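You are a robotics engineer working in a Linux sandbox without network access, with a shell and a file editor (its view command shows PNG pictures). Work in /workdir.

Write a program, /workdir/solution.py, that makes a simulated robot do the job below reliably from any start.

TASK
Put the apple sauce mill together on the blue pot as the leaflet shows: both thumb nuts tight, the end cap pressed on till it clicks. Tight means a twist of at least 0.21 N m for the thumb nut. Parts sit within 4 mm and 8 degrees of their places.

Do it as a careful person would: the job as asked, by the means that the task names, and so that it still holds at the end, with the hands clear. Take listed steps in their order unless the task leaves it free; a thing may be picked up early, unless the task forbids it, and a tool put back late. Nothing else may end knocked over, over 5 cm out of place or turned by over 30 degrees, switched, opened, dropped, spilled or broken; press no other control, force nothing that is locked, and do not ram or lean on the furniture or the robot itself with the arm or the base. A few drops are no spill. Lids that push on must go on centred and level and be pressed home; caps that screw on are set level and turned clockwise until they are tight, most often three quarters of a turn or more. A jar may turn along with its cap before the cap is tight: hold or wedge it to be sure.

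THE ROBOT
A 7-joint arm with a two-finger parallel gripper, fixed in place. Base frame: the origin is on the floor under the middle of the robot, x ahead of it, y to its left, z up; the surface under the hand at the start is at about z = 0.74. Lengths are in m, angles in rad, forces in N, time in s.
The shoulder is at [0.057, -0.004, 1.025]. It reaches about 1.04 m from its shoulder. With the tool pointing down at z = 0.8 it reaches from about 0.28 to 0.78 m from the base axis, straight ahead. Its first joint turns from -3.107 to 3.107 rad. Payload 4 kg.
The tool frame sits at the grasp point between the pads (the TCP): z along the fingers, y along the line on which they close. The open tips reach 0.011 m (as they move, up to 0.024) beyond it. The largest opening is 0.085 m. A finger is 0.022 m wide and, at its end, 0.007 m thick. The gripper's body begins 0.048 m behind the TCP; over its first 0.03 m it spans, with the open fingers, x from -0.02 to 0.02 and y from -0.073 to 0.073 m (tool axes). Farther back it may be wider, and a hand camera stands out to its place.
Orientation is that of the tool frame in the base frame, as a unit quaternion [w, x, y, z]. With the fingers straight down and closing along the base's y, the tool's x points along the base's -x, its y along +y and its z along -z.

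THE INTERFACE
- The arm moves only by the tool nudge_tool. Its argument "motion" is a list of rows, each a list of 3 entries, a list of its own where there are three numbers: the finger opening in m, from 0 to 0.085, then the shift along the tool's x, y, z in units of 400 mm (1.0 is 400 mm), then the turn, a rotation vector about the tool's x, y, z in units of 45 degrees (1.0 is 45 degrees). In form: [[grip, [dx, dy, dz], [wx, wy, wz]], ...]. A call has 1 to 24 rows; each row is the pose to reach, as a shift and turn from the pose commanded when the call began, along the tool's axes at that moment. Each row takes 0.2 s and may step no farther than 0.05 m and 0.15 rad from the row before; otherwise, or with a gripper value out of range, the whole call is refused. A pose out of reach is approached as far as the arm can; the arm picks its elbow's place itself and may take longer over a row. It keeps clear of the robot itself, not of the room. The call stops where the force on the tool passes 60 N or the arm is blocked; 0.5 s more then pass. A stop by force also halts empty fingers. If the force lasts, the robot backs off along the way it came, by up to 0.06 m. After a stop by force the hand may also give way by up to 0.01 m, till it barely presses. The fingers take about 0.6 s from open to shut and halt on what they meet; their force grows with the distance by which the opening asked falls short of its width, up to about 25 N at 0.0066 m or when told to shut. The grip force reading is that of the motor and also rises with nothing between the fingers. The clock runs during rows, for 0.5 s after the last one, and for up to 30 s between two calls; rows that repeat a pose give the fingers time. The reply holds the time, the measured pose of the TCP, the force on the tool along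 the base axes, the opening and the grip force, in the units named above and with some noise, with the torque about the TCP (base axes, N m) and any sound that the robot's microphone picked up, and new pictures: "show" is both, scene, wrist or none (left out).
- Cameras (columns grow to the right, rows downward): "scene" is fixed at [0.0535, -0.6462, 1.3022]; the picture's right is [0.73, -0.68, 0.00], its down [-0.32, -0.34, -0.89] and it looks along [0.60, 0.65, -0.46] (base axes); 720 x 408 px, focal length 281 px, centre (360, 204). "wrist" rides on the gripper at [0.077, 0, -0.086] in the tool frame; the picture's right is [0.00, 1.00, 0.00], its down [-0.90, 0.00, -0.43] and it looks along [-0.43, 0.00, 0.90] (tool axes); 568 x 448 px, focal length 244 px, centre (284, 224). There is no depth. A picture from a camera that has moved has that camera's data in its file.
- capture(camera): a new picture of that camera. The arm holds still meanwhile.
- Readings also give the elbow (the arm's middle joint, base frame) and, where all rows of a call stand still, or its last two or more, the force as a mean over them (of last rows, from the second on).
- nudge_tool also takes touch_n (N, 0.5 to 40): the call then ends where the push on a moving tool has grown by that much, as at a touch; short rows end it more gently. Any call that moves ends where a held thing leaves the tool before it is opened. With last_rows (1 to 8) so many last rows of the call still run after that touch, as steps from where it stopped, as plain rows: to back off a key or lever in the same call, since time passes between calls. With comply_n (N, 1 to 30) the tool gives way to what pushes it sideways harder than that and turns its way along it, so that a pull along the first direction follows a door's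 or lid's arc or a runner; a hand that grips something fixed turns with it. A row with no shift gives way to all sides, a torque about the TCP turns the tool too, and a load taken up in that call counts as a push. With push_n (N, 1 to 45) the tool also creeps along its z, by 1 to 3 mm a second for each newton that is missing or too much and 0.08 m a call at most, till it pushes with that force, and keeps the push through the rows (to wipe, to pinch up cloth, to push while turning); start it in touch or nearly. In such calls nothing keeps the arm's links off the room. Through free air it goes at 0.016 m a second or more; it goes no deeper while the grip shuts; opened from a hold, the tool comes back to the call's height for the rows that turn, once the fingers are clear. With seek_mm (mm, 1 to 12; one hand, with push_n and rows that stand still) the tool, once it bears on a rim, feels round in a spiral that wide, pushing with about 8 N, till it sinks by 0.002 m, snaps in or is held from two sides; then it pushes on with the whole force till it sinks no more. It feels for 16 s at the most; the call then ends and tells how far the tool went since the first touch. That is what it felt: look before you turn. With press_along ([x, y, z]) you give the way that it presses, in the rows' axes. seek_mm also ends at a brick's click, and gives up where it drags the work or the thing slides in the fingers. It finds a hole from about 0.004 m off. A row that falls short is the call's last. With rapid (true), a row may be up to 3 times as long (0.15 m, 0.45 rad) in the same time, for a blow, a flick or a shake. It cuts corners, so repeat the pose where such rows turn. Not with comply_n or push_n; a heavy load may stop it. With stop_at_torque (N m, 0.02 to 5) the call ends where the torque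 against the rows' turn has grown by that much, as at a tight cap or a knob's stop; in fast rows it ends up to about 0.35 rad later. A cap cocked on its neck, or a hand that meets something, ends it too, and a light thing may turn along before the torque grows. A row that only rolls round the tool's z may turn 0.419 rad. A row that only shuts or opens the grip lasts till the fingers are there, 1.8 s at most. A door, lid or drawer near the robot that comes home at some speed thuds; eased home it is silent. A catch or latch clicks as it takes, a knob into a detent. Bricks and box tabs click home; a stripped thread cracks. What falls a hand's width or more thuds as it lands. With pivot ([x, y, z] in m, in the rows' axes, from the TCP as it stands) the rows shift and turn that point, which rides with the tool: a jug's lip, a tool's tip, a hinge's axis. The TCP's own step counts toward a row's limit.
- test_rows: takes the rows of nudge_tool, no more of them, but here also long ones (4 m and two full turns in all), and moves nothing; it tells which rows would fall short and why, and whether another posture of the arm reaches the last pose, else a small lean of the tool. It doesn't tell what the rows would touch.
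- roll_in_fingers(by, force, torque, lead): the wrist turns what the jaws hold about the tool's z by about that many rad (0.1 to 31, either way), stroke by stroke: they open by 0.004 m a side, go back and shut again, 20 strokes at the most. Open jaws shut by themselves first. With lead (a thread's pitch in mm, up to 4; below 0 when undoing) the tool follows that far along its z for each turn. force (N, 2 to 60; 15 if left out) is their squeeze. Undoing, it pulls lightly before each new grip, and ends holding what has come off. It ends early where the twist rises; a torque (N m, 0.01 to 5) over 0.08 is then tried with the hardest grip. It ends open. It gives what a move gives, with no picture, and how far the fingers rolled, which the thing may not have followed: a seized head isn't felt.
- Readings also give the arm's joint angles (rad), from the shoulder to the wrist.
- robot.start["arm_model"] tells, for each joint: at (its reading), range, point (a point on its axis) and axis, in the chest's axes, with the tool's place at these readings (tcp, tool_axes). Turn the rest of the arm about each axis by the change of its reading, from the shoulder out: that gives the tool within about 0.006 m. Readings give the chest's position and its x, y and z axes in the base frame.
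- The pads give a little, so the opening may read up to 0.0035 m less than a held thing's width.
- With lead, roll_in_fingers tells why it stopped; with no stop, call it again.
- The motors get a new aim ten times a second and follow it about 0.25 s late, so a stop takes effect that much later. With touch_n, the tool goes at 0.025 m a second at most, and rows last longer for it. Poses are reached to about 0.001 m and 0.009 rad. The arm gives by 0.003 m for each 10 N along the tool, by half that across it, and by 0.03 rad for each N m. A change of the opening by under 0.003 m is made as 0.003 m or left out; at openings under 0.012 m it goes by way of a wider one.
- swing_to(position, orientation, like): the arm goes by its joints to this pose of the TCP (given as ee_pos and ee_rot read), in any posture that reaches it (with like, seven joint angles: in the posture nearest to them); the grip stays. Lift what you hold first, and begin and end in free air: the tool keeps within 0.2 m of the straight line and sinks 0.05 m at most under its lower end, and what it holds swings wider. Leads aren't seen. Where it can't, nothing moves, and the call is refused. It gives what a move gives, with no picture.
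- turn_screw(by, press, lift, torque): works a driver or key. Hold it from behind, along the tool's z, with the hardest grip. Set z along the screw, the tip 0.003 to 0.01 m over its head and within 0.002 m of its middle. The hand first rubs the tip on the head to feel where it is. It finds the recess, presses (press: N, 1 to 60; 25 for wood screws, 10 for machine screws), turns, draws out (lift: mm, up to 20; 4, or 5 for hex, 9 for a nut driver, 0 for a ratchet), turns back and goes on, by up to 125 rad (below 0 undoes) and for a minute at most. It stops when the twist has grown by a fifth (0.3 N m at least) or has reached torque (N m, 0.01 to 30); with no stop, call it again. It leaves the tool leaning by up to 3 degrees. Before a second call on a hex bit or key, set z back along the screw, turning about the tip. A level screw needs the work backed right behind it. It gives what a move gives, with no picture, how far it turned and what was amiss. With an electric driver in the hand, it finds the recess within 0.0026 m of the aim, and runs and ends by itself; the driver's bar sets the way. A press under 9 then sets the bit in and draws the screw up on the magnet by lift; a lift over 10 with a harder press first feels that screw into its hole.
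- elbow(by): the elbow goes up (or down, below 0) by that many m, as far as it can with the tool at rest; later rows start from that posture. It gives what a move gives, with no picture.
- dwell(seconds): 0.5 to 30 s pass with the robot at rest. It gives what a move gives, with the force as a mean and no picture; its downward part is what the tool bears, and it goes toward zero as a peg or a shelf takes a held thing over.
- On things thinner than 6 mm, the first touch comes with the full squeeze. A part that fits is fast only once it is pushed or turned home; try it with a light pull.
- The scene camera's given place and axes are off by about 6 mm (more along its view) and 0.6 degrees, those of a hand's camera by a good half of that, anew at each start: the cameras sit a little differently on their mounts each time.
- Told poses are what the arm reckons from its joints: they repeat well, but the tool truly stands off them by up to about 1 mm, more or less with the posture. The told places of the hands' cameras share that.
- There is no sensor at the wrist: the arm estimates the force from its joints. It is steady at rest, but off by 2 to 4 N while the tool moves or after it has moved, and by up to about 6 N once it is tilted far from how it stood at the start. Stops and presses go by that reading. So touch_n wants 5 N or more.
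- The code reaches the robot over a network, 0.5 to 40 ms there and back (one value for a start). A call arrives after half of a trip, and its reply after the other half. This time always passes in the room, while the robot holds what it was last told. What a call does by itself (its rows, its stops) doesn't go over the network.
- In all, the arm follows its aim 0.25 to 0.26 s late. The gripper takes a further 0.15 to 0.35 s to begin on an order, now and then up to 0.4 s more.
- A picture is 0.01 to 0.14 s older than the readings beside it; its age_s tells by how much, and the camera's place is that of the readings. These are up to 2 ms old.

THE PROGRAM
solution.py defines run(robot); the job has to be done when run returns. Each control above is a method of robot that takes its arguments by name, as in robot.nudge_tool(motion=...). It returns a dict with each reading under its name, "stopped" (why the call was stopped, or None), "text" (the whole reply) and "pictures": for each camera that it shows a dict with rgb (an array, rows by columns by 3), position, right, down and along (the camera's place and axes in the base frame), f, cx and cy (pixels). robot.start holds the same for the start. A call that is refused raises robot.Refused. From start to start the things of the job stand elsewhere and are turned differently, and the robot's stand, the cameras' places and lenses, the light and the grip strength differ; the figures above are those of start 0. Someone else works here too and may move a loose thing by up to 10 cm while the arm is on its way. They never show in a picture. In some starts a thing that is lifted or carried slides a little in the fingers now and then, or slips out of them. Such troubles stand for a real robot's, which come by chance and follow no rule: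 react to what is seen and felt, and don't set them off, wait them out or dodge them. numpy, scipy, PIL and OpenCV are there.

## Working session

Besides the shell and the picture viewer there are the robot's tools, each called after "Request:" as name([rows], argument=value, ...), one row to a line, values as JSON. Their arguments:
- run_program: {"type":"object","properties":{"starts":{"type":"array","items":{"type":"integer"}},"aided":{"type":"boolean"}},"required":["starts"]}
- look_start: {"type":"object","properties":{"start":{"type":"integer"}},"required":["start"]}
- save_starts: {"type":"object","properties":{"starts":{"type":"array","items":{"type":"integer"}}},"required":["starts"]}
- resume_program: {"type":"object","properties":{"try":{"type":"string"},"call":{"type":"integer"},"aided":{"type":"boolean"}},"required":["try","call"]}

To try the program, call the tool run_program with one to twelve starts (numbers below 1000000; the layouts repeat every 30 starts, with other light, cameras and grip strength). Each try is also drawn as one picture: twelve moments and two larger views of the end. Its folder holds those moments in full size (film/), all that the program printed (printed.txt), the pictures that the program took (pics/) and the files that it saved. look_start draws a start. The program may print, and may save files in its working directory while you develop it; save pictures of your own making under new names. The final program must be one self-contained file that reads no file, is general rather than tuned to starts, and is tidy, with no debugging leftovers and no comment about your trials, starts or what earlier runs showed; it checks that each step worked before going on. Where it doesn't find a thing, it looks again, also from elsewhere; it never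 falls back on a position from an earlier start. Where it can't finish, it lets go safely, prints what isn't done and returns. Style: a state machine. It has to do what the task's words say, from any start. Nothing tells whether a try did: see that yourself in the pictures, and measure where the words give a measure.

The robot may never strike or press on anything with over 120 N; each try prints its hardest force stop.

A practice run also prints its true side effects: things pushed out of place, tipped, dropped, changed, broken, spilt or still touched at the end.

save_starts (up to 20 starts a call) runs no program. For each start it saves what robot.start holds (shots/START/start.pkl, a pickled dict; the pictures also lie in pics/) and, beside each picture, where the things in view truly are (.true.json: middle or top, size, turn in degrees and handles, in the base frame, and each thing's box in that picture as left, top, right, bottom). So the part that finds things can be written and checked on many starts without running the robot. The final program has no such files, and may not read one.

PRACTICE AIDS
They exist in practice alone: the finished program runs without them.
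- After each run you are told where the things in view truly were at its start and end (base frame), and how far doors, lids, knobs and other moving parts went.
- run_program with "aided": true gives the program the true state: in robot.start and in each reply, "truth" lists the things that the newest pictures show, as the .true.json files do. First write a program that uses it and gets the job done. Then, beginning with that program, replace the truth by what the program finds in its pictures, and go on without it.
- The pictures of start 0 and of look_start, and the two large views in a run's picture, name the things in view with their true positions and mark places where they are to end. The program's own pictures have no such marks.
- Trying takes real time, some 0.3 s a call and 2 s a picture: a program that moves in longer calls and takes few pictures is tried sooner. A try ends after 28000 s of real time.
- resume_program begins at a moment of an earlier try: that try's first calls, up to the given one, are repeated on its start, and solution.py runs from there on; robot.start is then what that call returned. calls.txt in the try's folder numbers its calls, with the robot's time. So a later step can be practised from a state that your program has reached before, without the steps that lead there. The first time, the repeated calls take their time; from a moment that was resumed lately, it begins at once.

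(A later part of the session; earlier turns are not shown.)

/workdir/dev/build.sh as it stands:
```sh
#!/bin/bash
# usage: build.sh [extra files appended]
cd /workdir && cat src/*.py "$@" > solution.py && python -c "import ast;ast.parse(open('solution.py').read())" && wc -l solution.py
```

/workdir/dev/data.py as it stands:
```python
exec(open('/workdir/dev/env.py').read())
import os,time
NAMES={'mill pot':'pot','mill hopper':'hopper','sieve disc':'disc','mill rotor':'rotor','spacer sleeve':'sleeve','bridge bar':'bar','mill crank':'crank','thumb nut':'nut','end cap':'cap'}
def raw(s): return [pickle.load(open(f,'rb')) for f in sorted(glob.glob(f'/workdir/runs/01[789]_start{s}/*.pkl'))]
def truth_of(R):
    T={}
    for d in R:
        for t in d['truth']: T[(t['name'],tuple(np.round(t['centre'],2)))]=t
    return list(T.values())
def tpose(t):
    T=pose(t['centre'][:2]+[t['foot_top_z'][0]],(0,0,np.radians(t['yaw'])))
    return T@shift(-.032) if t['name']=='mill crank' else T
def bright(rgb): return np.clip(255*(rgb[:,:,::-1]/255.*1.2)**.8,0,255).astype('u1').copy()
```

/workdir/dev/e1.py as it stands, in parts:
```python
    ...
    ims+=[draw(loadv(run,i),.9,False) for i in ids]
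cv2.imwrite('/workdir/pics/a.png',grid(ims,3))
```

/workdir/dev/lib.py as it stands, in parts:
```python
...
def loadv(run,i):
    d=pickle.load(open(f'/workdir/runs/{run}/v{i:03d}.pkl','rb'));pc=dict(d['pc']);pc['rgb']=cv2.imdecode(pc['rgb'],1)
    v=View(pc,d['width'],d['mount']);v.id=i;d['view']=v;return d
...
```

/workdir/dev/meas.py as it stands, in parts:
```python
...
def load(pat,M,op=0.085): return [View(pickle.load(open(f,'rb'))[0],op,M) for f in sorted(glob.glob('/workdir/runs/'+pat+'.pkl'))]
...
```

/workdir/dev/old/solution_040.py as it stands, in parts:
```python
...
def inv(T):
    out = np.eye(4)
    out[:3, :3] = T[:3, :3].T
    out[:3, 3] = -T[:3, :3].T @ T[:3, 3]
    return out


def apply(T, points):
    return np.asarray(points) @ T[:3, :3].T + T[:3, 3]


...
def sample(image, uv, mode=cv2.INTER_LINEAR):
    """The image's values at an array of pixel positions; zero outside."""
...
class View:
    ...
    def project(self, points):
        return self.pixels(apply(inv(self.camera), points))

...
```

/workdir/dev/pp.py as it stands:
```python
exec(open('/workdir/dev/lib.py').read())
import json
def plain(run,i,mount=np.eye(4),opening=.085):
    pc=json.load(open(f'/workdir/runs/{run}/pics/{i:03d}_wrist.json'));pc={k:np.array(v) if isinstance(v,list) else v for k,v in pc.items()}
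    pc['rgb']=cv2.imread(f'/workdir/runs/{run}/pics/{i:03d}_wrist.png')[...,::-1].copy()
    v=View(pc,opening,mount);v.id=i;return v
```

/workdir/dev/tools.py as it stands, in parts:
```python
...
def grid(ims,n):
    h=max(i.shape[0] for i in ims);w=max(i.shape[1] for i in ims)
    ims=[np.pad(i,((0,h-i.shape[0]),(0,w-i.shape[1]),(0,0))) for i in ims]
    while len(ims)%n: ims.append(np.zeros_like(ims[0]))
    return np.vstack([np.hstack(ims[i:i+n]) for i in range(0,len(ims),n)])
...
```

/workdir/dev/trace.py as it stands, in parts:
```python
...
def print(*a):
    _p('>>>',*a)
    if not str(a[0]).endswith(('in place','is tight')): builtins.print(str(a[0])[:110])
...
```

View /workdir/runs/041_start111/film.png

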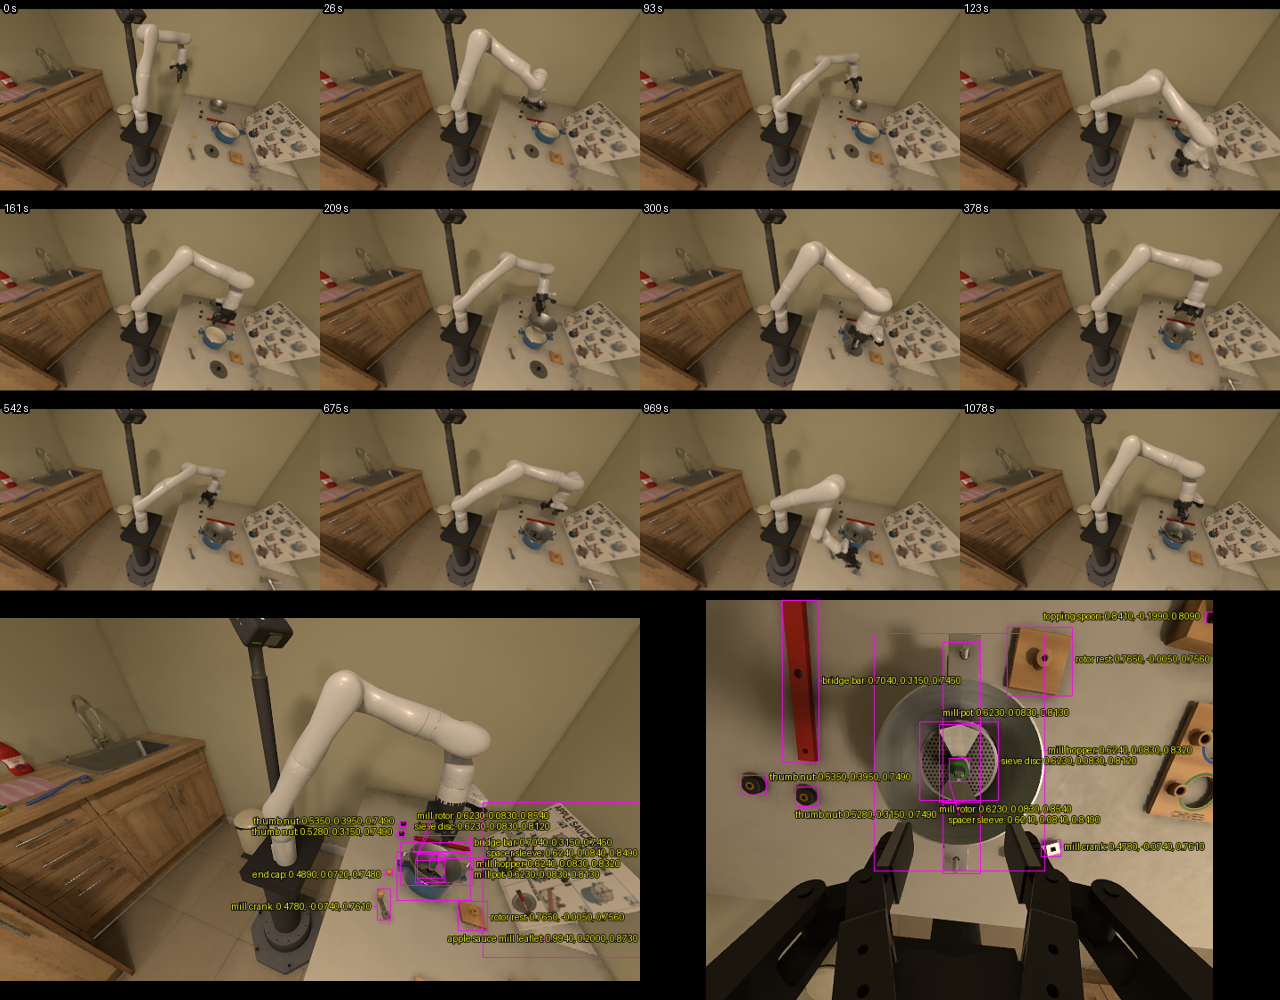

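```bash
cd /workdir && export OMP_NUM_THREADS=1 && dev/build.sh && python - <<'E'
import json,glob
for f in glob.glob('/workdir/shots/21/**/*.true.json',recursive=True):
    d=json.load(open(f));d=d if isinstance(d,list) else d.get('things',d)
    for t in d:
        if any(k in t['name'] for k in ('spoon','caddy','rest')): print(f[-24:],t['name'],t.get('centre') or t.get('middle'),t.get('yaw'))
E
cat > dev/x.py <<'E'
exec(open('/workdir/dev/lib.py').read())
run='041_start111';P=np.array([.74,-.27,.76]);out=[]
for i in range(1,100):
    d=loadv(run,i);v=d['view'];uv=v.project(P);z=apply(inv(v.camera),P)[2]
    if 60<uv[0]<508 and 60<uv[1]<300 and z>0: out.append(i)
print(out)
def top(i):
    d=loadv(run,i);v=d['view'];y,x=np.meshgrid(np.linspace(.0,-.5,300),np.linspace(.98,.55,258))
    uv=v.project(np.stack([x,y,np.full(x.shape,.765)],-1));im=bright(sample(v.rgb,uv))
    cv2.putText(im,'%d %s'%(i,d['state']),(4,16),0,.5,(0,0,255),2);return im
sel=out if len(out)<=15 else [out[int(k)] for k in np.linspace(0,len(out)-1,15)]
cv2.imwrite('/workdir/pics/a.png',grid([top(i) for i in sel],5))
E
python dev/x.py
```

```text
2127 solution.py
[3, 4, 8, 12, 18, 19, 20, 30, 45, 53, 54, 58, 64, 65, 66, 69, 70, 71, 76, 79, 80, 81, 82, 83, 86, 87, 88]
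```

View /workdir/pics/a.png

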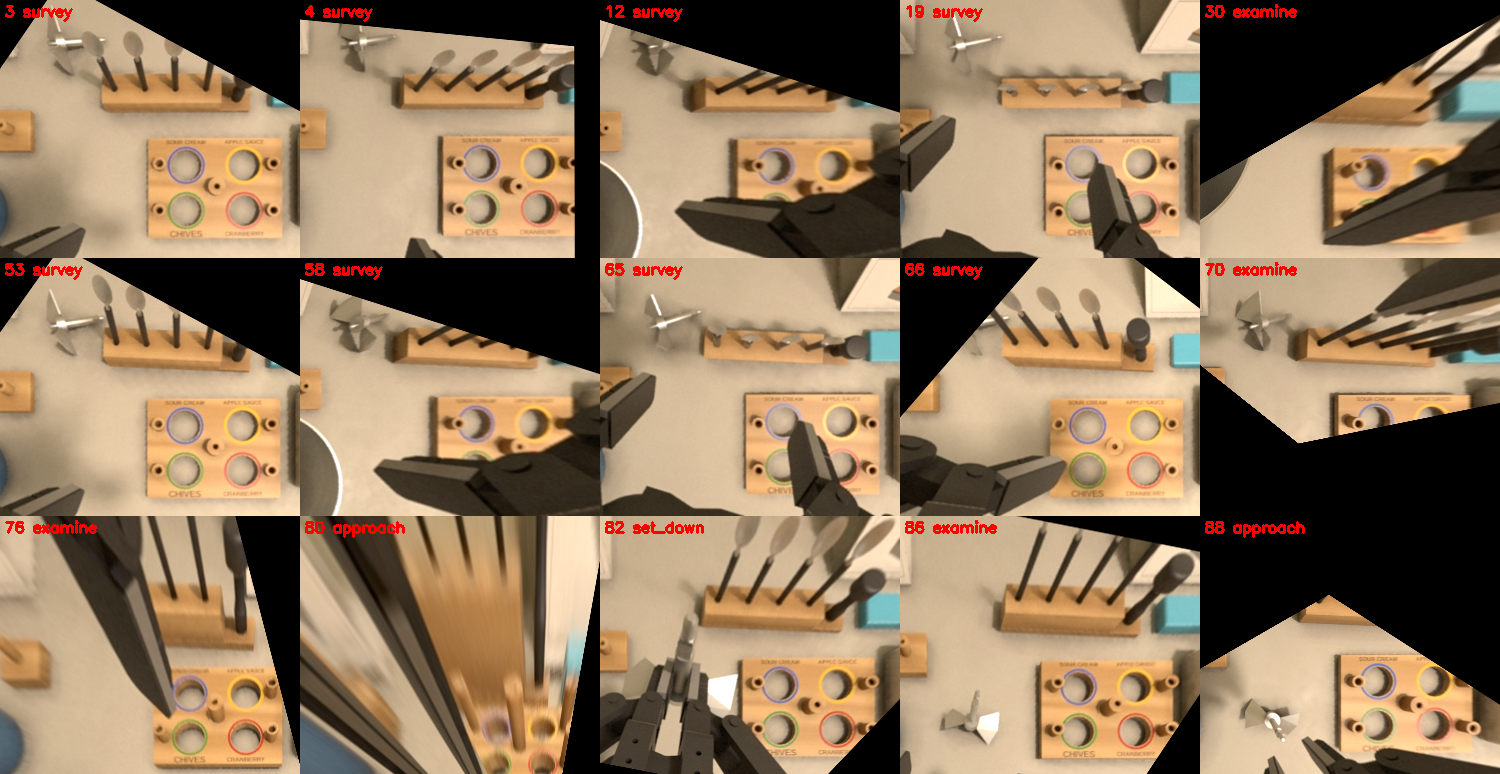

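```bash
cd /workdir && export OMP_NUM_THREADS=1 && (timeout 400 python dev/p1.py 'range(0,30,2)' > /tmp/a0.txt 2>&1 & timeout 400 python dev/p1.py 'range(1,30,2)' > /tmp/a1.txt 2>&1; wait); cat /tmp/a0.txt /tmp/a1.txt | grep -cE "^[0-9]"; cat /tmp/a0.txt /tmp/a1.txt | grep -E "STUCK|NOROUTE|Error|^9 " ; dev/build.sh; awk 'length>120' solution.py | wc -l; diff dev/old/solution_040.py solution.py; grep -c "dev\b\|pickle\|_T\[" solution.py; cp solution.py dev/old/solution_042.py
```

```text
30
9 PARK rotor  p-128 c11.5; PARK rotor  p-60 c2.4 21s
2127 solution.py
0
1023a1024,1030
> FACES = {
>     "rotor": [((x, 0, 14.7), (0.22 * np.sign(x), -0.49 * np.sign(x), 1), 3) for x in (34, -34)],
>     "sleeve": [((0, 0, 15), UP, 30)],
>     "nut": [((0, 0, 8.9), UP, 17.8)],
>     "crank": [((0, 0, 6), UP, 12.1), ((32, 0, 2.5), UP, 5)],
>     "cap": [((0, 0, 8), UP, 16)],
> }
1079a1087,1095
> def flat_pinches(point, normal, width):
>     """Holds on two flat faces (mm) of a part that has fallen over; they can fetch it, but not right it."""
>     y = unit(np.array(normal, float))
>     z = unit(np.cross((1, 0, 0), y))
>     return [Hold(rigid(MM * np.array(point), side * np.cross(y, z), side * y, z) @ rot_y(a)
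>                  @ shift(z=MM * depth - tip_of(MM * width)), MM * width, MM * width + 0.016, 0.0, 8 - 0.3 * depth)
>             for side in (1, -1) for a in ALL_ROUND for depth in (-2, 1, 4, 7)]
> 
> 
1112a1129
>     holds += [hold for faces in FACES.get(name, ()) for hold in flat_pinches(*faces)]
0
```

Request:
run_program(starts=[116,117,118,119,120,121,122,123,124,125], aided=false)

```text
start 116: the program ran to its end; ended at 827 s after 272 calls; force stops 0; side effects: none; picture: runs/042_start116/film.png
truly, at the start (base frame, m): mill pot middle [0.651, 0.051, 0.813], turned -89.0 degrees; mill hopper middle [0.631, 0.361, 0.773], turned -103.0 degrees; sieve disc middle [0.432, -0.068, 0.75], turned 155.0 degrees; mill rotor middle [0.403, -0.199, 0.787], turned -93.0 degrees; spacer sleeve middle [0.465, 0.167, 0.755], turned -129.0 degrees; bridge bar middle [0.357, 0.128, 0.745], turned 57.0 degrees; mill crank middle [0.547, -0.221, 0.761], turned 18.0 degrees; thumb nut middle [0.358, 0.269, 0.749], turned 83.0 degrees; thumb nut middle [0.457, 0.439, 0.749], turned -20.0 degrees; end cap middle [0.699, -0.287, 0.748], turned -41.0 degrees
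truly, at the end (base frame, m): mill pot middle [0.651, 0.051, 0.813], turned -89.0 degrees; mill hopper middle [0.651, 0.051, 0.832], turned -90.0 degrees; sieve disc middle [0.651, 0.051, 0.812], turned 175.0 degrees; mill rotor middle [0.65, 0.052, 0.855], turned -89.0 degrees; spacer sleeve middle [0.65, 0.052, 0.849], turned -139.0 degrees; bridge bar middle [0.651, 0.051, 0.87], turned 91.0 degrees; mill crank middle [0.65, 0.086, 0.899], turned 91.0 degrees; thumb nut middle [0.65, 0.155, 0.884], turned 27.0 degrees; thumb nut middle [0.652, -0.053, 0.884], turned -98.0 degrees; end cap middle [0.65, 0.053, 0.901], turned -33.0 degrees; rotor rest middle [0.665, -0.155, 0.756], turned -90.0 degrees; apple sauce mill leaflet middle [0.893, 0.086, 0.873], turned -89.0 degrees; topping spoon middle [0.725, -0.34, 0.809], turned -90.0 degrees; topping spoon middle [0.725, -0.39, 0.809], turned -90.0 degrees; topping spoon middle [0.725, -0.44, 0.809], turned -90.0 degrees
the hopper is in place
the disc is in place
the rotor is in place
the sleeve is in place
the bar is in place
the first nut is in place
the first nut is tight
the second nut is in place
the second nut is tight
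the crank is in place
the cap is in place
the mill is together, both nuts are tight and the cap has clicked

start 117: the program ran to its end; ended at 1036 s after 382 calls; force stops 0; side effects: none; picture: runs/042_start117/film.png
truly, at the start (base frame, m): mill pot middle [0.398, 0.091, 0.813], turned -10.0 degrees; mill hopper middle [0.694, 0.383, 0.773], turned 8.0 degrees; sieve disc middle [0.448, -0.178, 0.75], turned -20.0 degrees; mill rotor middle [0.503, -0.191, 0.787], turned 116.0 degrees; spacer sleeve middle [0.532, 0.452, 0.755], turned -118.0 degrees; bridge bar middle [0.451, -0.058, 0.745], turned -8.0 degrees; mill crank middle [0.752, 0.101, 0.761], turned -42.0 degrees; thumb nut middle [0.564, 0.21, 0.749], turned 22.0 degrees; thumb nut middle [0.378, 0.23, 0.749], turned -94.0 degrees; end cap middle [0.638, -0.004, 0.748], turned -41.0 degrees
truly, at the end (base frame, m): mill pot middle [0.397, 0.09, 0.813], turned -10.0 degrees; mill hopper middle [0.397, 0.09, 0.832], turned -10.0 degrees; sieve disc middle [0.397, 0.091, 0.812], turned 44.0 degrees; mill rotor middle [0.397, 0.091, 0.855], turned 169.0 degrees; spacer sleeve middle [0.397, 0.091, 0.849], turned -148.0 degrees; bridge bar middle [0.397, 0.09, 0.87], turned -10.0 degrees; mill crank middle [0.431, 0.085, 0.899], turned -10.0 degrees; thumb nut middle [0.295, 0.109, 0.884], turned -4.0 degrees; thumb nut middle [0.5, 0.071, 0.884], turned -174.0 degrees; end cap middle [0.398, 0.091, 0.901], turned -25.0 degrees; rotor rest middle [0.715, -0.055, 0.756], turned -90.0 degrees; topping spoon middle [0.775, -0.24, 0.809], turned -90.0 degrees; topping spoon middle [0.775, -0.29, 0.809], turned -90.0 degrees; topping spoon middle [0.775, -0.34,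 0.809], turned -90.0 degrees; spoon block middle [0.775, -0.345, 0.755], turned -90.0 degrees; topping spoon middle [0.775, -0.39, 0.809], turned -90.0 degrees
carry: stopped in row 5: the held thing left the tool; the commanded pose is now the measured one
the hopper is in place
carry: stopped in row 3: the held thing left the tool; the commanded pose is now the measured one
the disc is in place
the rotor is in place
the sleeve is in place
the bar is in place
the first nut is in place
the first nut is tight
the second nut is in place
the second nut is tight
the crank is in place
the cap is in place
the mill is together, both nuts are tight and the cap has clicked

start 118: the program ran to its end; ended at 1018 s after 356 calls; force stops 0; side effects: none; picture: runs/042_start118/film.png
truly, at the start (base frame, m): mill pot middle [0.773, 0.02, 0.813], turned -88.0 degrees; mill hopper middle [0.793, 0.372, 0.773], turned -87.0 degrees; sieve disc middle [0.6, -0.262, 0.75], turned -62.0 degrees; mill rotor middle [0.534, -0.083, 0.787], turned -143.0 degrees; spacer sleeve middle [0.584, 0.431, 0.755], turned 176.0 degrees; bridge bar middle [0.649, 0.043, 0.745], turned -85.0 degrees; mill crank middle [0.733, -0.256, 0.761], turned -27.0 degrees; thumb nut middle [0.486, 0.151, 0.749], turned -160.0 degrees; thumb nut middle [0.553, 0.141, 0.749], turned -124.0 degrees; end cap middle [0.701, -0.135, 0.748], turned -163.0 degrees
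truly, at the end (base frame, m): mill pot middle [0.723, -0.012, 0.813], turned -92.0 degrees; mill hopper middle [0.723, -0.012, 0.832], turned -91.0 degrees; sieve disc middle [0.723, -0.012, 0.812], turned -35.0 degrees; mill rotor middle [0.723, -0.012, 0.855], turned -92.0 degrees; bridge bar middle [0.723, -0.011, 0.87], turned -92.0 degrees; mill crank middle [0.722, -0.046, 0.899], turned -91.0 degrees; thumb nut middle [0.726, 0.092, 0.884], turned 67.0 degrees; thumb nut middle [0.72, -0.115, 0.884], turned -174.0 degrees; end cap middle [0.723, -0.013, 0.901], turned 174.0 degrees; rotor rest middle [0.815, -0.155, 0.756], turned -90.0 degrees; topping spoon middle [0.875, -0.34, 0.809], turned -90.0 degrees; apple sauce mill leaflet middle [1.031, 0.016, 0.873], turned -91.0 degrees
the hopper is in place
the disc is in place
the rotor is in place
the sleeve is in place
the bar is in place
the first nut is in place
the first nut is tight
carry: the held thing left the tool; the commanded pose is now the measured one
the second nut is in place
the second nut is tight
the crank is in place
the cap is in place
the mill is together, both nuts are tight and the cap has clicked

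start 119: the program ran to its end; ended at 884 s after 292 calls; force stops 0; side effects: none; picture: runs/042_start119/film.png
truly, at the start (base frame, m): mill pot middle [0.74, 0.073, 0.813], turned 100.0 degrees; mill hopper middle [0.765, 0.395, 0.773], turned -90.0 degrees; sieve disc middle [0.697, -0.143, 0.75], turned -149.0 degrees; mill rotor middle [0.597, 0.103, 0.787], turned -96.0 degrees; spacer sleeve middle [0.614, 0.278, 0.755], turned -118.0 degrees; bridge bar middle [0.436, 0.243, 0.745], turned -114.0 degrees; mill crank middle [0.453, -0.17, 0.761], turned 19.0 degrees; thumb nut middle [0.555, -0.158, 0.749], turned -2.0 degrees; thumb nut middle [0.907, 0.121, 0.749], turned -178.0 degrees; end cap middle [0.718, -0.277, 0.748], turned -120.0 degrees
truly, at the end (base frame, m): mill pot middle [0.718, 0.054, 0.813], turned 98.0 degrees; mill hopper middle [0.718, 0.053, 0.832], turned -82.0 degrees; sieve disc middle [0.717, 0.054, 0.812], turned -141.0 degrees; mill rotor middle [0.717, 0.054, 0.855], turned -82.0 degrees; spacer sleeve middle [0.717, 0.054, 0.849], turned -143.0 degrees; bridge bar middle [0.718, 0.053, 0.87], turned -82.0 degrees; mill crank middle [0.712, 0.087, 0.899], turned 98.0 degrees; thumb nut middle [0.703, 0.157, 0.884], turned 4.0 degrees; thumb nut middle [0.732, -0.049, 0.884], turned 149.0 degrees; end cap middle [0.717, 0.054, 0.901], turned -86.0 degrees; rotor rest middle [0.815, -0.155, 0.756], turned -90.0 degrees; topping spoon middle [0.875, -0.34, 0.809], turned -90.0 degrees
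the hopper is in place
the disc is in place
the rotor is in place
the sleeve is in place
the bar is in place
the first nut is in place
the first nut is tight
the second nut is in place
the second nut is tight
the crank is in place
the cap is in place
the mill is together, both nuts are tight and the cap has clicked

start 120: the program ran to its end; ended at 1332 s after 549 calls; force stops 0; side effects: none; picture: runs/042_start120/film.png
truly, at the start (base frame, m): mill pot middle [0.744, 0.126, 0.813], turned 5.0 degrees; mill hopper middle [0.753, 0.445, 0.773], turned 169.0 degrees; sieve disc middle [0.523, -0.248, 0.75], turned 115.0 degrees; mill rotor middle [0.557, -0.052, 0.787], turned -170.0 degrees; spacer sleeve middle [0.642, 0.281, 0.755], turned 8.0 degrees; bridge bar middle [0.461, 0.047, 0.745], turned 173.0 degrees; mill crank middle [0.768, -0.014, 0.761], turned -168.0 degrees; thumb nut middle [0.568, 0.441, 0.749], turned -31.0 degrees; thumb nut middle [0.438, 0.259, 0.749], turned -161.0 degrees; end cap middle [0.708, -0.21, 0.748], turned -94.0 degrees; rotor rest middle [0.765, -0.105, 0.756], turned -90.0 degrees
truly, at the end (base frame, m): mill pot middle [0.629, 0.044, 0.813], turned 2.0 degrees; mill hopper middle [0.63, 0.044, 0.832], turned -178.0 degrees; sieve disc middle [0.628, 0.045, 0.812], turned 164.0 degrees; mill rotor middle [0.629, 0.045, 0.854], turned -179.0 degrees; spacer sleeve middle [0.629, 0.046, 0.849], turned -17.0 degrees; bridge bar middle [0.629, 0.045, 0.87], turned -178.0 degrees; mill crank middle [0.595, 0.044, 0.899], turned -179.0 degrees; thumb nut middle [0.525, 0.041, 0.884], turned -96.0 degrees; thumb nut middle [0.733, 0.047, 0.884], turned 137.0 degrees; end cap middle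 [0.628, 0.045, 0.901], turned -74.0 degrees; rotor rest middle [0.765, -0.105, 0.756], turned -90.0 degrees; topping spoon middle [0.825, -0.29, 0.809], turned -90.0 degrees; topping spoon middle [0.825, -0.34, 0.809], turned -90.0 degrees; apple sauce mill leaflet middle [0.989, 0.075, 0.873], turned -92.0 degrees; topping spoon middle [0.825, -0.39, 0.809], turned -90.0 degrees; spoon block middle [0.825, -0.395, 0.755], turned -90.0 degrees
carry: stopped in row 4: the held thing left the tool; the commanded pose is now the measured one
the hopper is in place
the disc is in place
the rotor is in place
the sleeve is in place
carry: the held thing left the tool; the commanded pose is now the measured one
approach: stopped in row 4: the force on the tool changed by as much as was asked; the commanded pose now lies on the row's line, as far along as the tool got
grasp: the fingers missed the bar
approach: stopped in row 12: the force on the tool changed by as much as was asked; the commanded pose now lies on the row's line, as far along as the tool got
approach: stopped in row 11: the force on the tool changed by as much as was asked; the commanded pose now lies on the row's line, as far along as the tool got
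the bar is in place
the first nut is in place
the first nut is tight
the second nut is in place
the second nut is tight
the crank is in place
the cap is in place
the mill is together, both nuts are tight and the cap has clicked

start 121: the program ran to its end; ended at 867 s after 283 calls; force stops 0; side effects: none; picture: runs/042_start121/film.png
truly, at the start (base frame, m): mill pot middle [0.695, 0.096, 0.813], turned -91.0 degrees; mill hopper middle [0.756, 0.415, 0.773], turned -87.0 degrees; sieve disc middle [0.447, 0.018, 0.75], turned 31.0 degrees; mill rotor middle [0.83, -0.054, 0.787], turned 72.0 degrees; spacer sleeve middle [0.509, 0.152, 0.755], turned -125.0 degrees; bridge bar middle [0.58, 0.1, 0.745], turned -90.0 degrees; mill crank middle [0.645, -0.196, 0.761], turned 80.0 degrees; thumb nut middle [0.403, 0.166, 0.749], turned 150.0 degrees; thumb nut middle [0.443, 0.353, 0.749], turned 110.0 degrees; end cap middle [0.629, -0.123, 0.748], turned 96.0 degrees
truly, at the end (base frame, m): mill pot middle [0.695, 0.096, 0.813], turned -91.0 degrees; mill hopper middle [0.695, 0.096, 0.832], turned -91.0 degrees; sieve disc middle [0.696, 0.096, 0.812], turned 43.0 degrees; mill rotor middle [0.696, 0.097, 0.855], turned 89.0 degrees; spacer sleeve middle [0.696, 0.096, 0.849], turned -132.0 degrees; bridge bar middle [0.695, 0.097, 0.87], turned -90.0 degrees; mill crank middle [0.696, 0.131, 0.899], turned 90.0 degrees; thumb nut middle [0.696, 0.2, 0.884], turned 115.0 degrees; thumb nut middle [0.693, -0.008, 0.884], turned 37.0 degrees; end cap middle [0.696, 0.098, 0.901], turned 120.0 degrees; rotor rest middle [0.756, -0.081, 0.756], turned -99.0 degrees; topping spoon middle [0.825, -0.29, 0.809], turned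 -90.0 degrees; topping spoon middle [0.825, -0.34, 0.809], turned -90.0 degrees; apple sauce mill leaflet middle [0.993, 0.108, 0.873], turned -89.0 degrees; topping spoon middle [0.825, -0.39, 0.809], turned -90.0 degrees; spoon block middle [0.825, -0.395, 0.755], turned -90.0 degrees
the hopper is in place
the disc is in place
the rotor is in place
the sleeve is in place
the bar is in place
the first nut is in place
the first nut is tight
the second nut is in place
the second nut is tight
the crank is in place
the cap is in place
the mill is together, both nuts are tight and the cap has clicked

start 122: the program ran to its end; ended at 1050 s after 372 calls; force stops 0; side effects: none; picture: runs/042_start122/film.png
truly, at the start (base frame, m): mill pot middle [0.69, 0.099, 0.813], turned 139.0 degrees; mill hopper middle [0.651, 0.424, 0.773], turned -78.0 degrees; sieve disc middle [0.58, -0.105, 0.75], turned -90.0 degrees; mill rotor middle [0.658, -0.128, 0.781], turned -118.0 degrees; spacer sleeve middle [0.513, 0.453, 0.755], turned 20.0 degrees; bridge bar middle [0.383, 0.11, 0.745], turned 96.0 degrees; mill crank middle [0.666, -0.211, 0.761], turned 36.0 degrees; thumb nut middle [0.45, 0.161, 0.749], turned -79.0 degrees; thumb nut middle [0.455, 0.461, 0.749], turned -71.0 degrees; end cap middle [0.456, -0.159, 0.748], turned 41.0 degrees; caddy deck middle [0.615, -0.458, 0.754], turned -90.0 degrees; topping spoon middle [0.775, -0.29, 0.809], turned -90.0 degrees; topping spoon middle [0.775, -0.34, 0.809], turned -90.0 degrees; rotor rest middle [0.715, -0.105, 0.756], turned -90.0 degrees; topping spoon middle [0.775, -0.39, 0.809], turned -90.0 degrees; topping spoon middle [0.775, -0.44, 0.809], turned -90.0 degrees
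truly, at the end (base frame, m): mill pot middle [0.659, 0.077, 0.813], turned 136.0 degrees; mill hopper middle [0.659, 0.078, 0.832], turned -44.0 degrees; sieve disc middle [0.658, 0.077, 0.812], turned -66.0 degrees; mill rotor middle [0.658, 0.077, 0.855], turned -44.0 degrees; spacer sleeve middle [0.658, 0.076, 0.849], turned -18.0 degrees; bridge bar middle [0.658, 0.078, 0.87], turned -44.0 degrees; mill crank middle [0.683, 0.054, 0.899], turned -44.0 degrees; thumb nut middle [0.584, 0.149, 0.884], turned -108.0 degrees; thumb nut middle [0.734, 0.005, 0.884], turned -134.0 degrees; end cap middle [0.659, 0.077, 0.901], turned 65.0 degrees; rotor rest middle [0.716, -0.105, 0.756], turned -90.0 degrees; topping spoon middle [0.775, -0.29, 0.809], turned -90.0 degrees; apple sauce mill leaflet middle [0.945, 0.016, 0.873], turned -91.0 degrees; topping spoon middle [0.775, -0.34, 0.809], turned -90.0 degrees; topping spoon middle [0.775, -0.39, 0.809], turned -90.0 degrees; spoon block middle [0.775, -0.395, 0.755], turned -90.0 degrees
carry: the held thing left the tool; the commanded pose is now the measured one
survey: the mill is not to be seen
the hopper is in place
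the disc is in place
the rotor is in place
the sleeve is in place
the bar is in place
the first nut is in place
the first nut is tight
the second nut is in place
the second nut is tight
the crank is in place
the cap is in place
the mill is together, both nuts are tight and the cap has clicked

start 123: the program ran to its end; ended at 859 s after 267 calls; force stops 0; side effects: none; picture: runs/042_start123/film.png
truly, at the start (base frame, m): mill pot middle [0.697, 0.047, 0.813], turned -91.0 degrees; mill hopper middle [0.781, 0.427, 0.773], turned 11.0 degrees; sieve disc middle [0.471, -0.168, 0.75], turned -87.0 degrees; mill rotor middle [0.726, -0.241, 0.781], turned -157.0 degrees; spacer sleeve middle [0.606, 0.324, 0.755], turned -111.0 degrees; bridge bar middle [0.478, 0.043, 0.745], turned -143.0 degrees; mill crank middle [0.633, -0.316, 0.761], turned -83.0 degrees; thumb nut middle [0.49, 0.214, 0.749], turned -136.0 degrees; thumb nut middle [0.514, 0.389, 0.749], turned -105.0 degrees; end cap middle [0.615, -0.182, 0.748], turned 172.0 degrees; apple sauce mill leaflet middle [0.921, 0.046, 0.873], turned -88.0 degrees
truly, at the end (base frame, m): mill pot middle [0.697, 0.047, 0.813], turned -91.0 degrees; mill hopper middle [0.698, 0.048, 0.832], turned -91.0 degrees; sieve disc middle [0.697, 0.047, 0.812], turned -55.0 degrees; mill rotor middle [0.698, 0.047, 0.855], turned -91.0 degrees; spacer sleeve middle [0.698, 0.047, 0.849], turned -137.0 degrees; bridge bar middle [0.698, 0.047, 0.87], turned -91.0 degrees; mill crank middle [0.697, 0.012, 0.899], turned -91.0 degrees; thumb nut middle [0.698, 0.151, 0.884], turned -178.0 degrees; thumb nut middle [0.696, -0.057, 0.884], turned 180.0 degrees; end cap middle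 [0.698, 0.046, 0.901], turned -168.0 degrees; rotor rest middle [0.751, -0.159, 0.756], turned -64.0 degrees; apple sauce mill leaflet middle [0.96, 0.036, 0.873], turned -94.0 degrees; topping spoon middle [0.825, -0.34, 0.809], turned -90.0 degrees; topping spoon middle [0.825, -0.39, 0.809], turned -90.0 degrees
the hopper is in place
the disc is in place
the rotor is in place
the sleeve is in place
the bar is in place
the first nut is in place
the first nut is tight
the second nut is in place
the second nut is tight
the crank is in place
the cap is in place
the mill is together, both nuts are tight and the cap has clicked

start 124: the program ran to its end; ended at 1104 s after 405 calls; force stops 0; side effects: none; picture: runs/042_start124/film.png
truly, at the start (base frame, m): mill pot middle [0.711, 0.232, 0.813], turned 98.0 degrees; mill hopper middle [0.725, 0.511, 0.773], turned -84.0 degrees; sieve disc middle [0.502, -0.049, 0.75], turned -120.0 degrees; mill rotor middle [0.554, -0.065, 0.781], turned 87.0 degrees; spacer sleeve middle [0.487, 0.528, 0.755], turned 126.0 degrees; bridge bar middle [0.515, 0.282, 0.745], turned -110.0 degrees; mill crank middle [0.571, -0.175, 0.761], turned 167.0 degrees; thumb nut middle [0.841, 0.312, 0.749], turned 128.0 degrees; thumb nut middle [0.594, 0.466, 0.749], turned 174.0 degrees; end cap middle [0.606, -0.01, 0.748], turned 21.0 degrees; rotor rest middle [0.765, -0.005, 0.756], turned -90.0 degrees; topping spoon middle [0.825, -0.19, 0.809], turned -90.0 degrees; caddy deck middle [0.665, -0.358, 0.754], turned -90.0 degrees; topping spoon middle [0.825, -0.24, 0.809], turned -90.0 degrees; topping spoon middle [0.825, -0.29, 0.809], turned -90.0 degrees
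truly, at the end (base frame, m): mill pot middle [0.677, 0.205, 0.813], turned 96.0 degrees; mill hopper middle [0.678, 0.205, 0.832], turned -84.0 degrees; sieve disc middle [0.677, 0.205, 0.812], turned -102.0 degrees; mill rotor middle [0.677, 0.205, 0.855], turned 96.0 degrees; spacer sleeve middle [0.677, 0.205, 0.849], turned 100.0 degrees; bridge bar middle [0.677, 0.205, 0.87], turned -84.0 degrees; mill crank middle [0.681, 0.171, 0.899], turned -84.0 degrees; thumb nut middle [0.687, 0.101, 0.884], turned 94.0 degrees; thumb nut middle [0.667, 0.308, 0.884], turned 111.0 degrees; end cap middle [0.677, 0.204, 0.901], turned 41.0 degrees; rotor rest middle [0.765, -0.005, 0.756], turned -90.0 degrees; topping spoon middle [0.825, -0.19, 0.809], turned -90.0 degrees; topping spoon middle [0.825, -0.24, 0.809], turned -90.0 degrees; topping spoon middle [0.825, -0.29, 0.809], turned -90.0 degrees; spoon block middle [0.825, -0.295, 0.755], turned -90.0 degrees; topping spoon middle [0.825, -0.34, 0.809], turned -90.0 degrees
the hopper is in place
the disc is in place
the rotor is in place
the sleeve is in place
the bar is in place
the first nut is in place
the first nut is tight
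carry: stopped in row 6: the held thing left the tool; the commanded pose is now the measured one
grasp: stopped in row 6: the held thing left the tool; the commanded pose is now the measured one
the second nut is in place
the second nut is tight
the crank is in place
the cap is in place
the mill is together, both nuts are tight and the cap has clicked

start 125: the program ran to its end; ended at 925 s after 309 calls; force stops 0; side effects: none; picture: runs/042_start125/film.png
truly, at the start (base frame, m): mill pot middle [0.757, 0.152, 0.813], turned -79.0 degrees; mill hopper middle [0.778, 0.448, 0.773], turned 95.0 degrees; sieve disc middle [0.619, -0.175, 0.75], turned 166.0 degrees; mill rotor middle [0.628, -0.215, 0.79], turned -12.0 degrees; spacer sleeve middle [0.578, 0.389, 0.755], turned 138.0 degrees; bridge bar middle [0.508, 0.167, 0.745], turned 71.0 degrees; mill crank middle [0.698, -0.034, 0.761], turned -18.0 degrees; thumb nut middle [0.485, 0.351, 0.749], turned 33.0 degrees; thumb nut middle [0.614, 0.036, 0.749], turned -40.0 degrees; end cap middle [0.72, -0.107, 0.748], turned 95.0 degrees
truly, at the end (base frame, m): mill pot middle [0.716, 0.116, 0.813], turned -82.0 degrees; mill hopper middle [0.717, 0.115, 0.832], turned 98.0 degrees; sieve disc middle [0.716, 0.116, 0.812], turned 158.0 degrees; mill rotor middle [0.717, 0.115, 0.855], turned 98.0 degrees; spacer sleeve middle [0.717, 0.115, 0.849], turned 117.0 degrees; bridge bar middle [0.717, 0.116, 0.87], turned 98.0 degrees; mill crank middle [0.721, 0.081, 0.899], turned -82.0 degrees; thumb nut middle [0.731, 0.013, 0.884], turned -32.0 degrees; end cap middle [0.717, 0.115, 0.901], turned 121.0 degrees; rotor rest middle [0.815, -0.105, 0.756], turned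 -90.0 degrees; topping spoon middle [0.875, -0.29, 0.809], turned -90.0 degrees; topping spoon middle [0.875, -0.34, 0.809], turned -90.0 degrees
the hopper is in place
the disc is in place
the rotor is in place
the sleeve is in place
the bar is in place
the first nut is in place
the first nut is tight
the second nut is in place
the second nut is tight
the crank is in place
the cap is in place
the mill is together, both nuts are tight and the cap has clicked
```

```bash
cd /workdir && export OMP_NUM_THREADS=1; cmp solution.py runs/042_start125/solution.py && echo "solution.py is the file that ran"; cat > dev/x.py <<'E'
exec(open('/workdir/dev/pp.py').read())
import re
def ids(run): return sorted(int(re.findall(r'(\d+)_wrist',f)[0]) for f in glob.glob(f'/workdir/runs/{run}/pics/*_wrist.png'))
def label(im,t): cv2.putText(im,t,(4,18),0,.6,(0,0,255),2);return im
ims=[]
for run in ('042_start125','042_start118'):
    for i in ids(run)[-4:]:
        ims.append(label(cv2.resize(bright(plain(run,i).rgb),(426,336)),f'{run[4:]} {i}'))
for run,c in (('042_start121',(.756,-.081)),('042_start123',(.751,-.159))):
    P=np.array([*c,.755]);good=[]
    for i in ids(run):
        v=plain(run,i);uv=v.project(P)
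        if 50<uv[0]<518 and 50<uv[1]<250 and 0<apply(inv(v.camera),P)[2]<.45 and v.camera[2,3]>.98: good.append(v)
    for v in (good[0],good[-1]):
        y,x=np.meshgrid(np.linspace(c[1]+.127,c[1]-.127,426),np.linspace(c[0]+.1,c[0]-.1,336))
        im=bright(sample(v.rgb,v.project(np.stack([x,y,np.full(x.shape,.752)],-1))))
        ims.append(label(im,f'{run[4:]} {v.id} of {ids(run)[-1]}'))
cv2.imwrite('/workdir/pics/a.png',grid(ims,4))
E
python dev/x.py
```

```text
solution.py is the file that ran
```

View /workdir/pics/a.png

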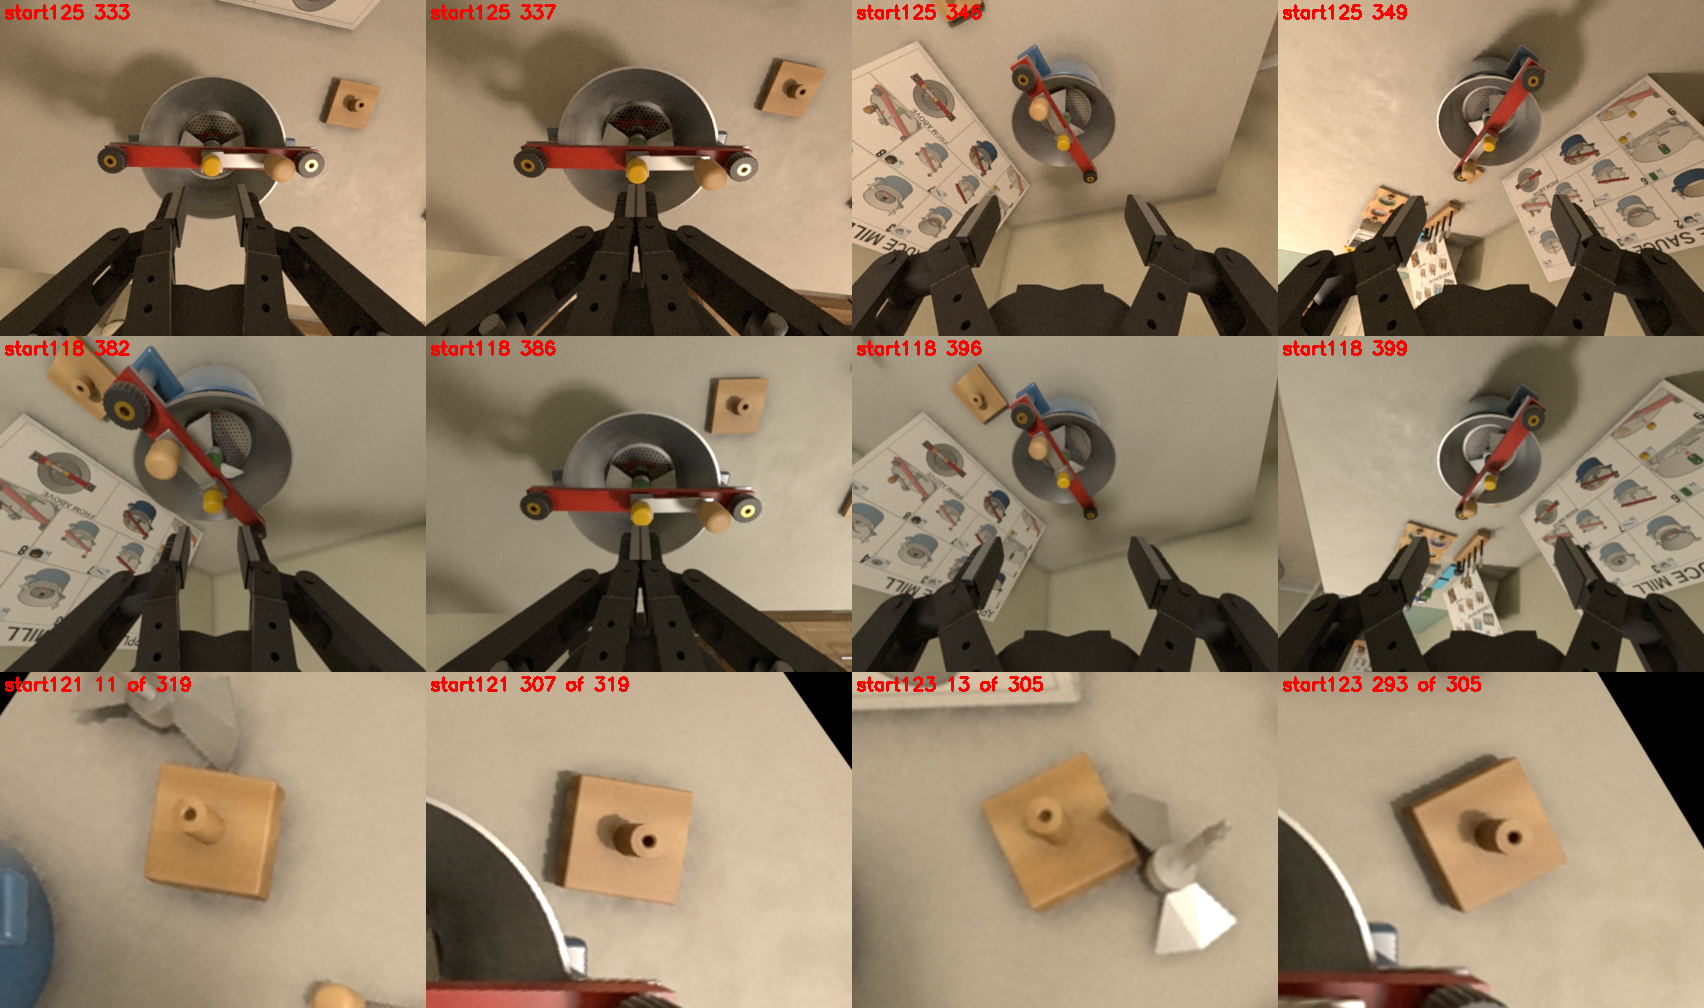

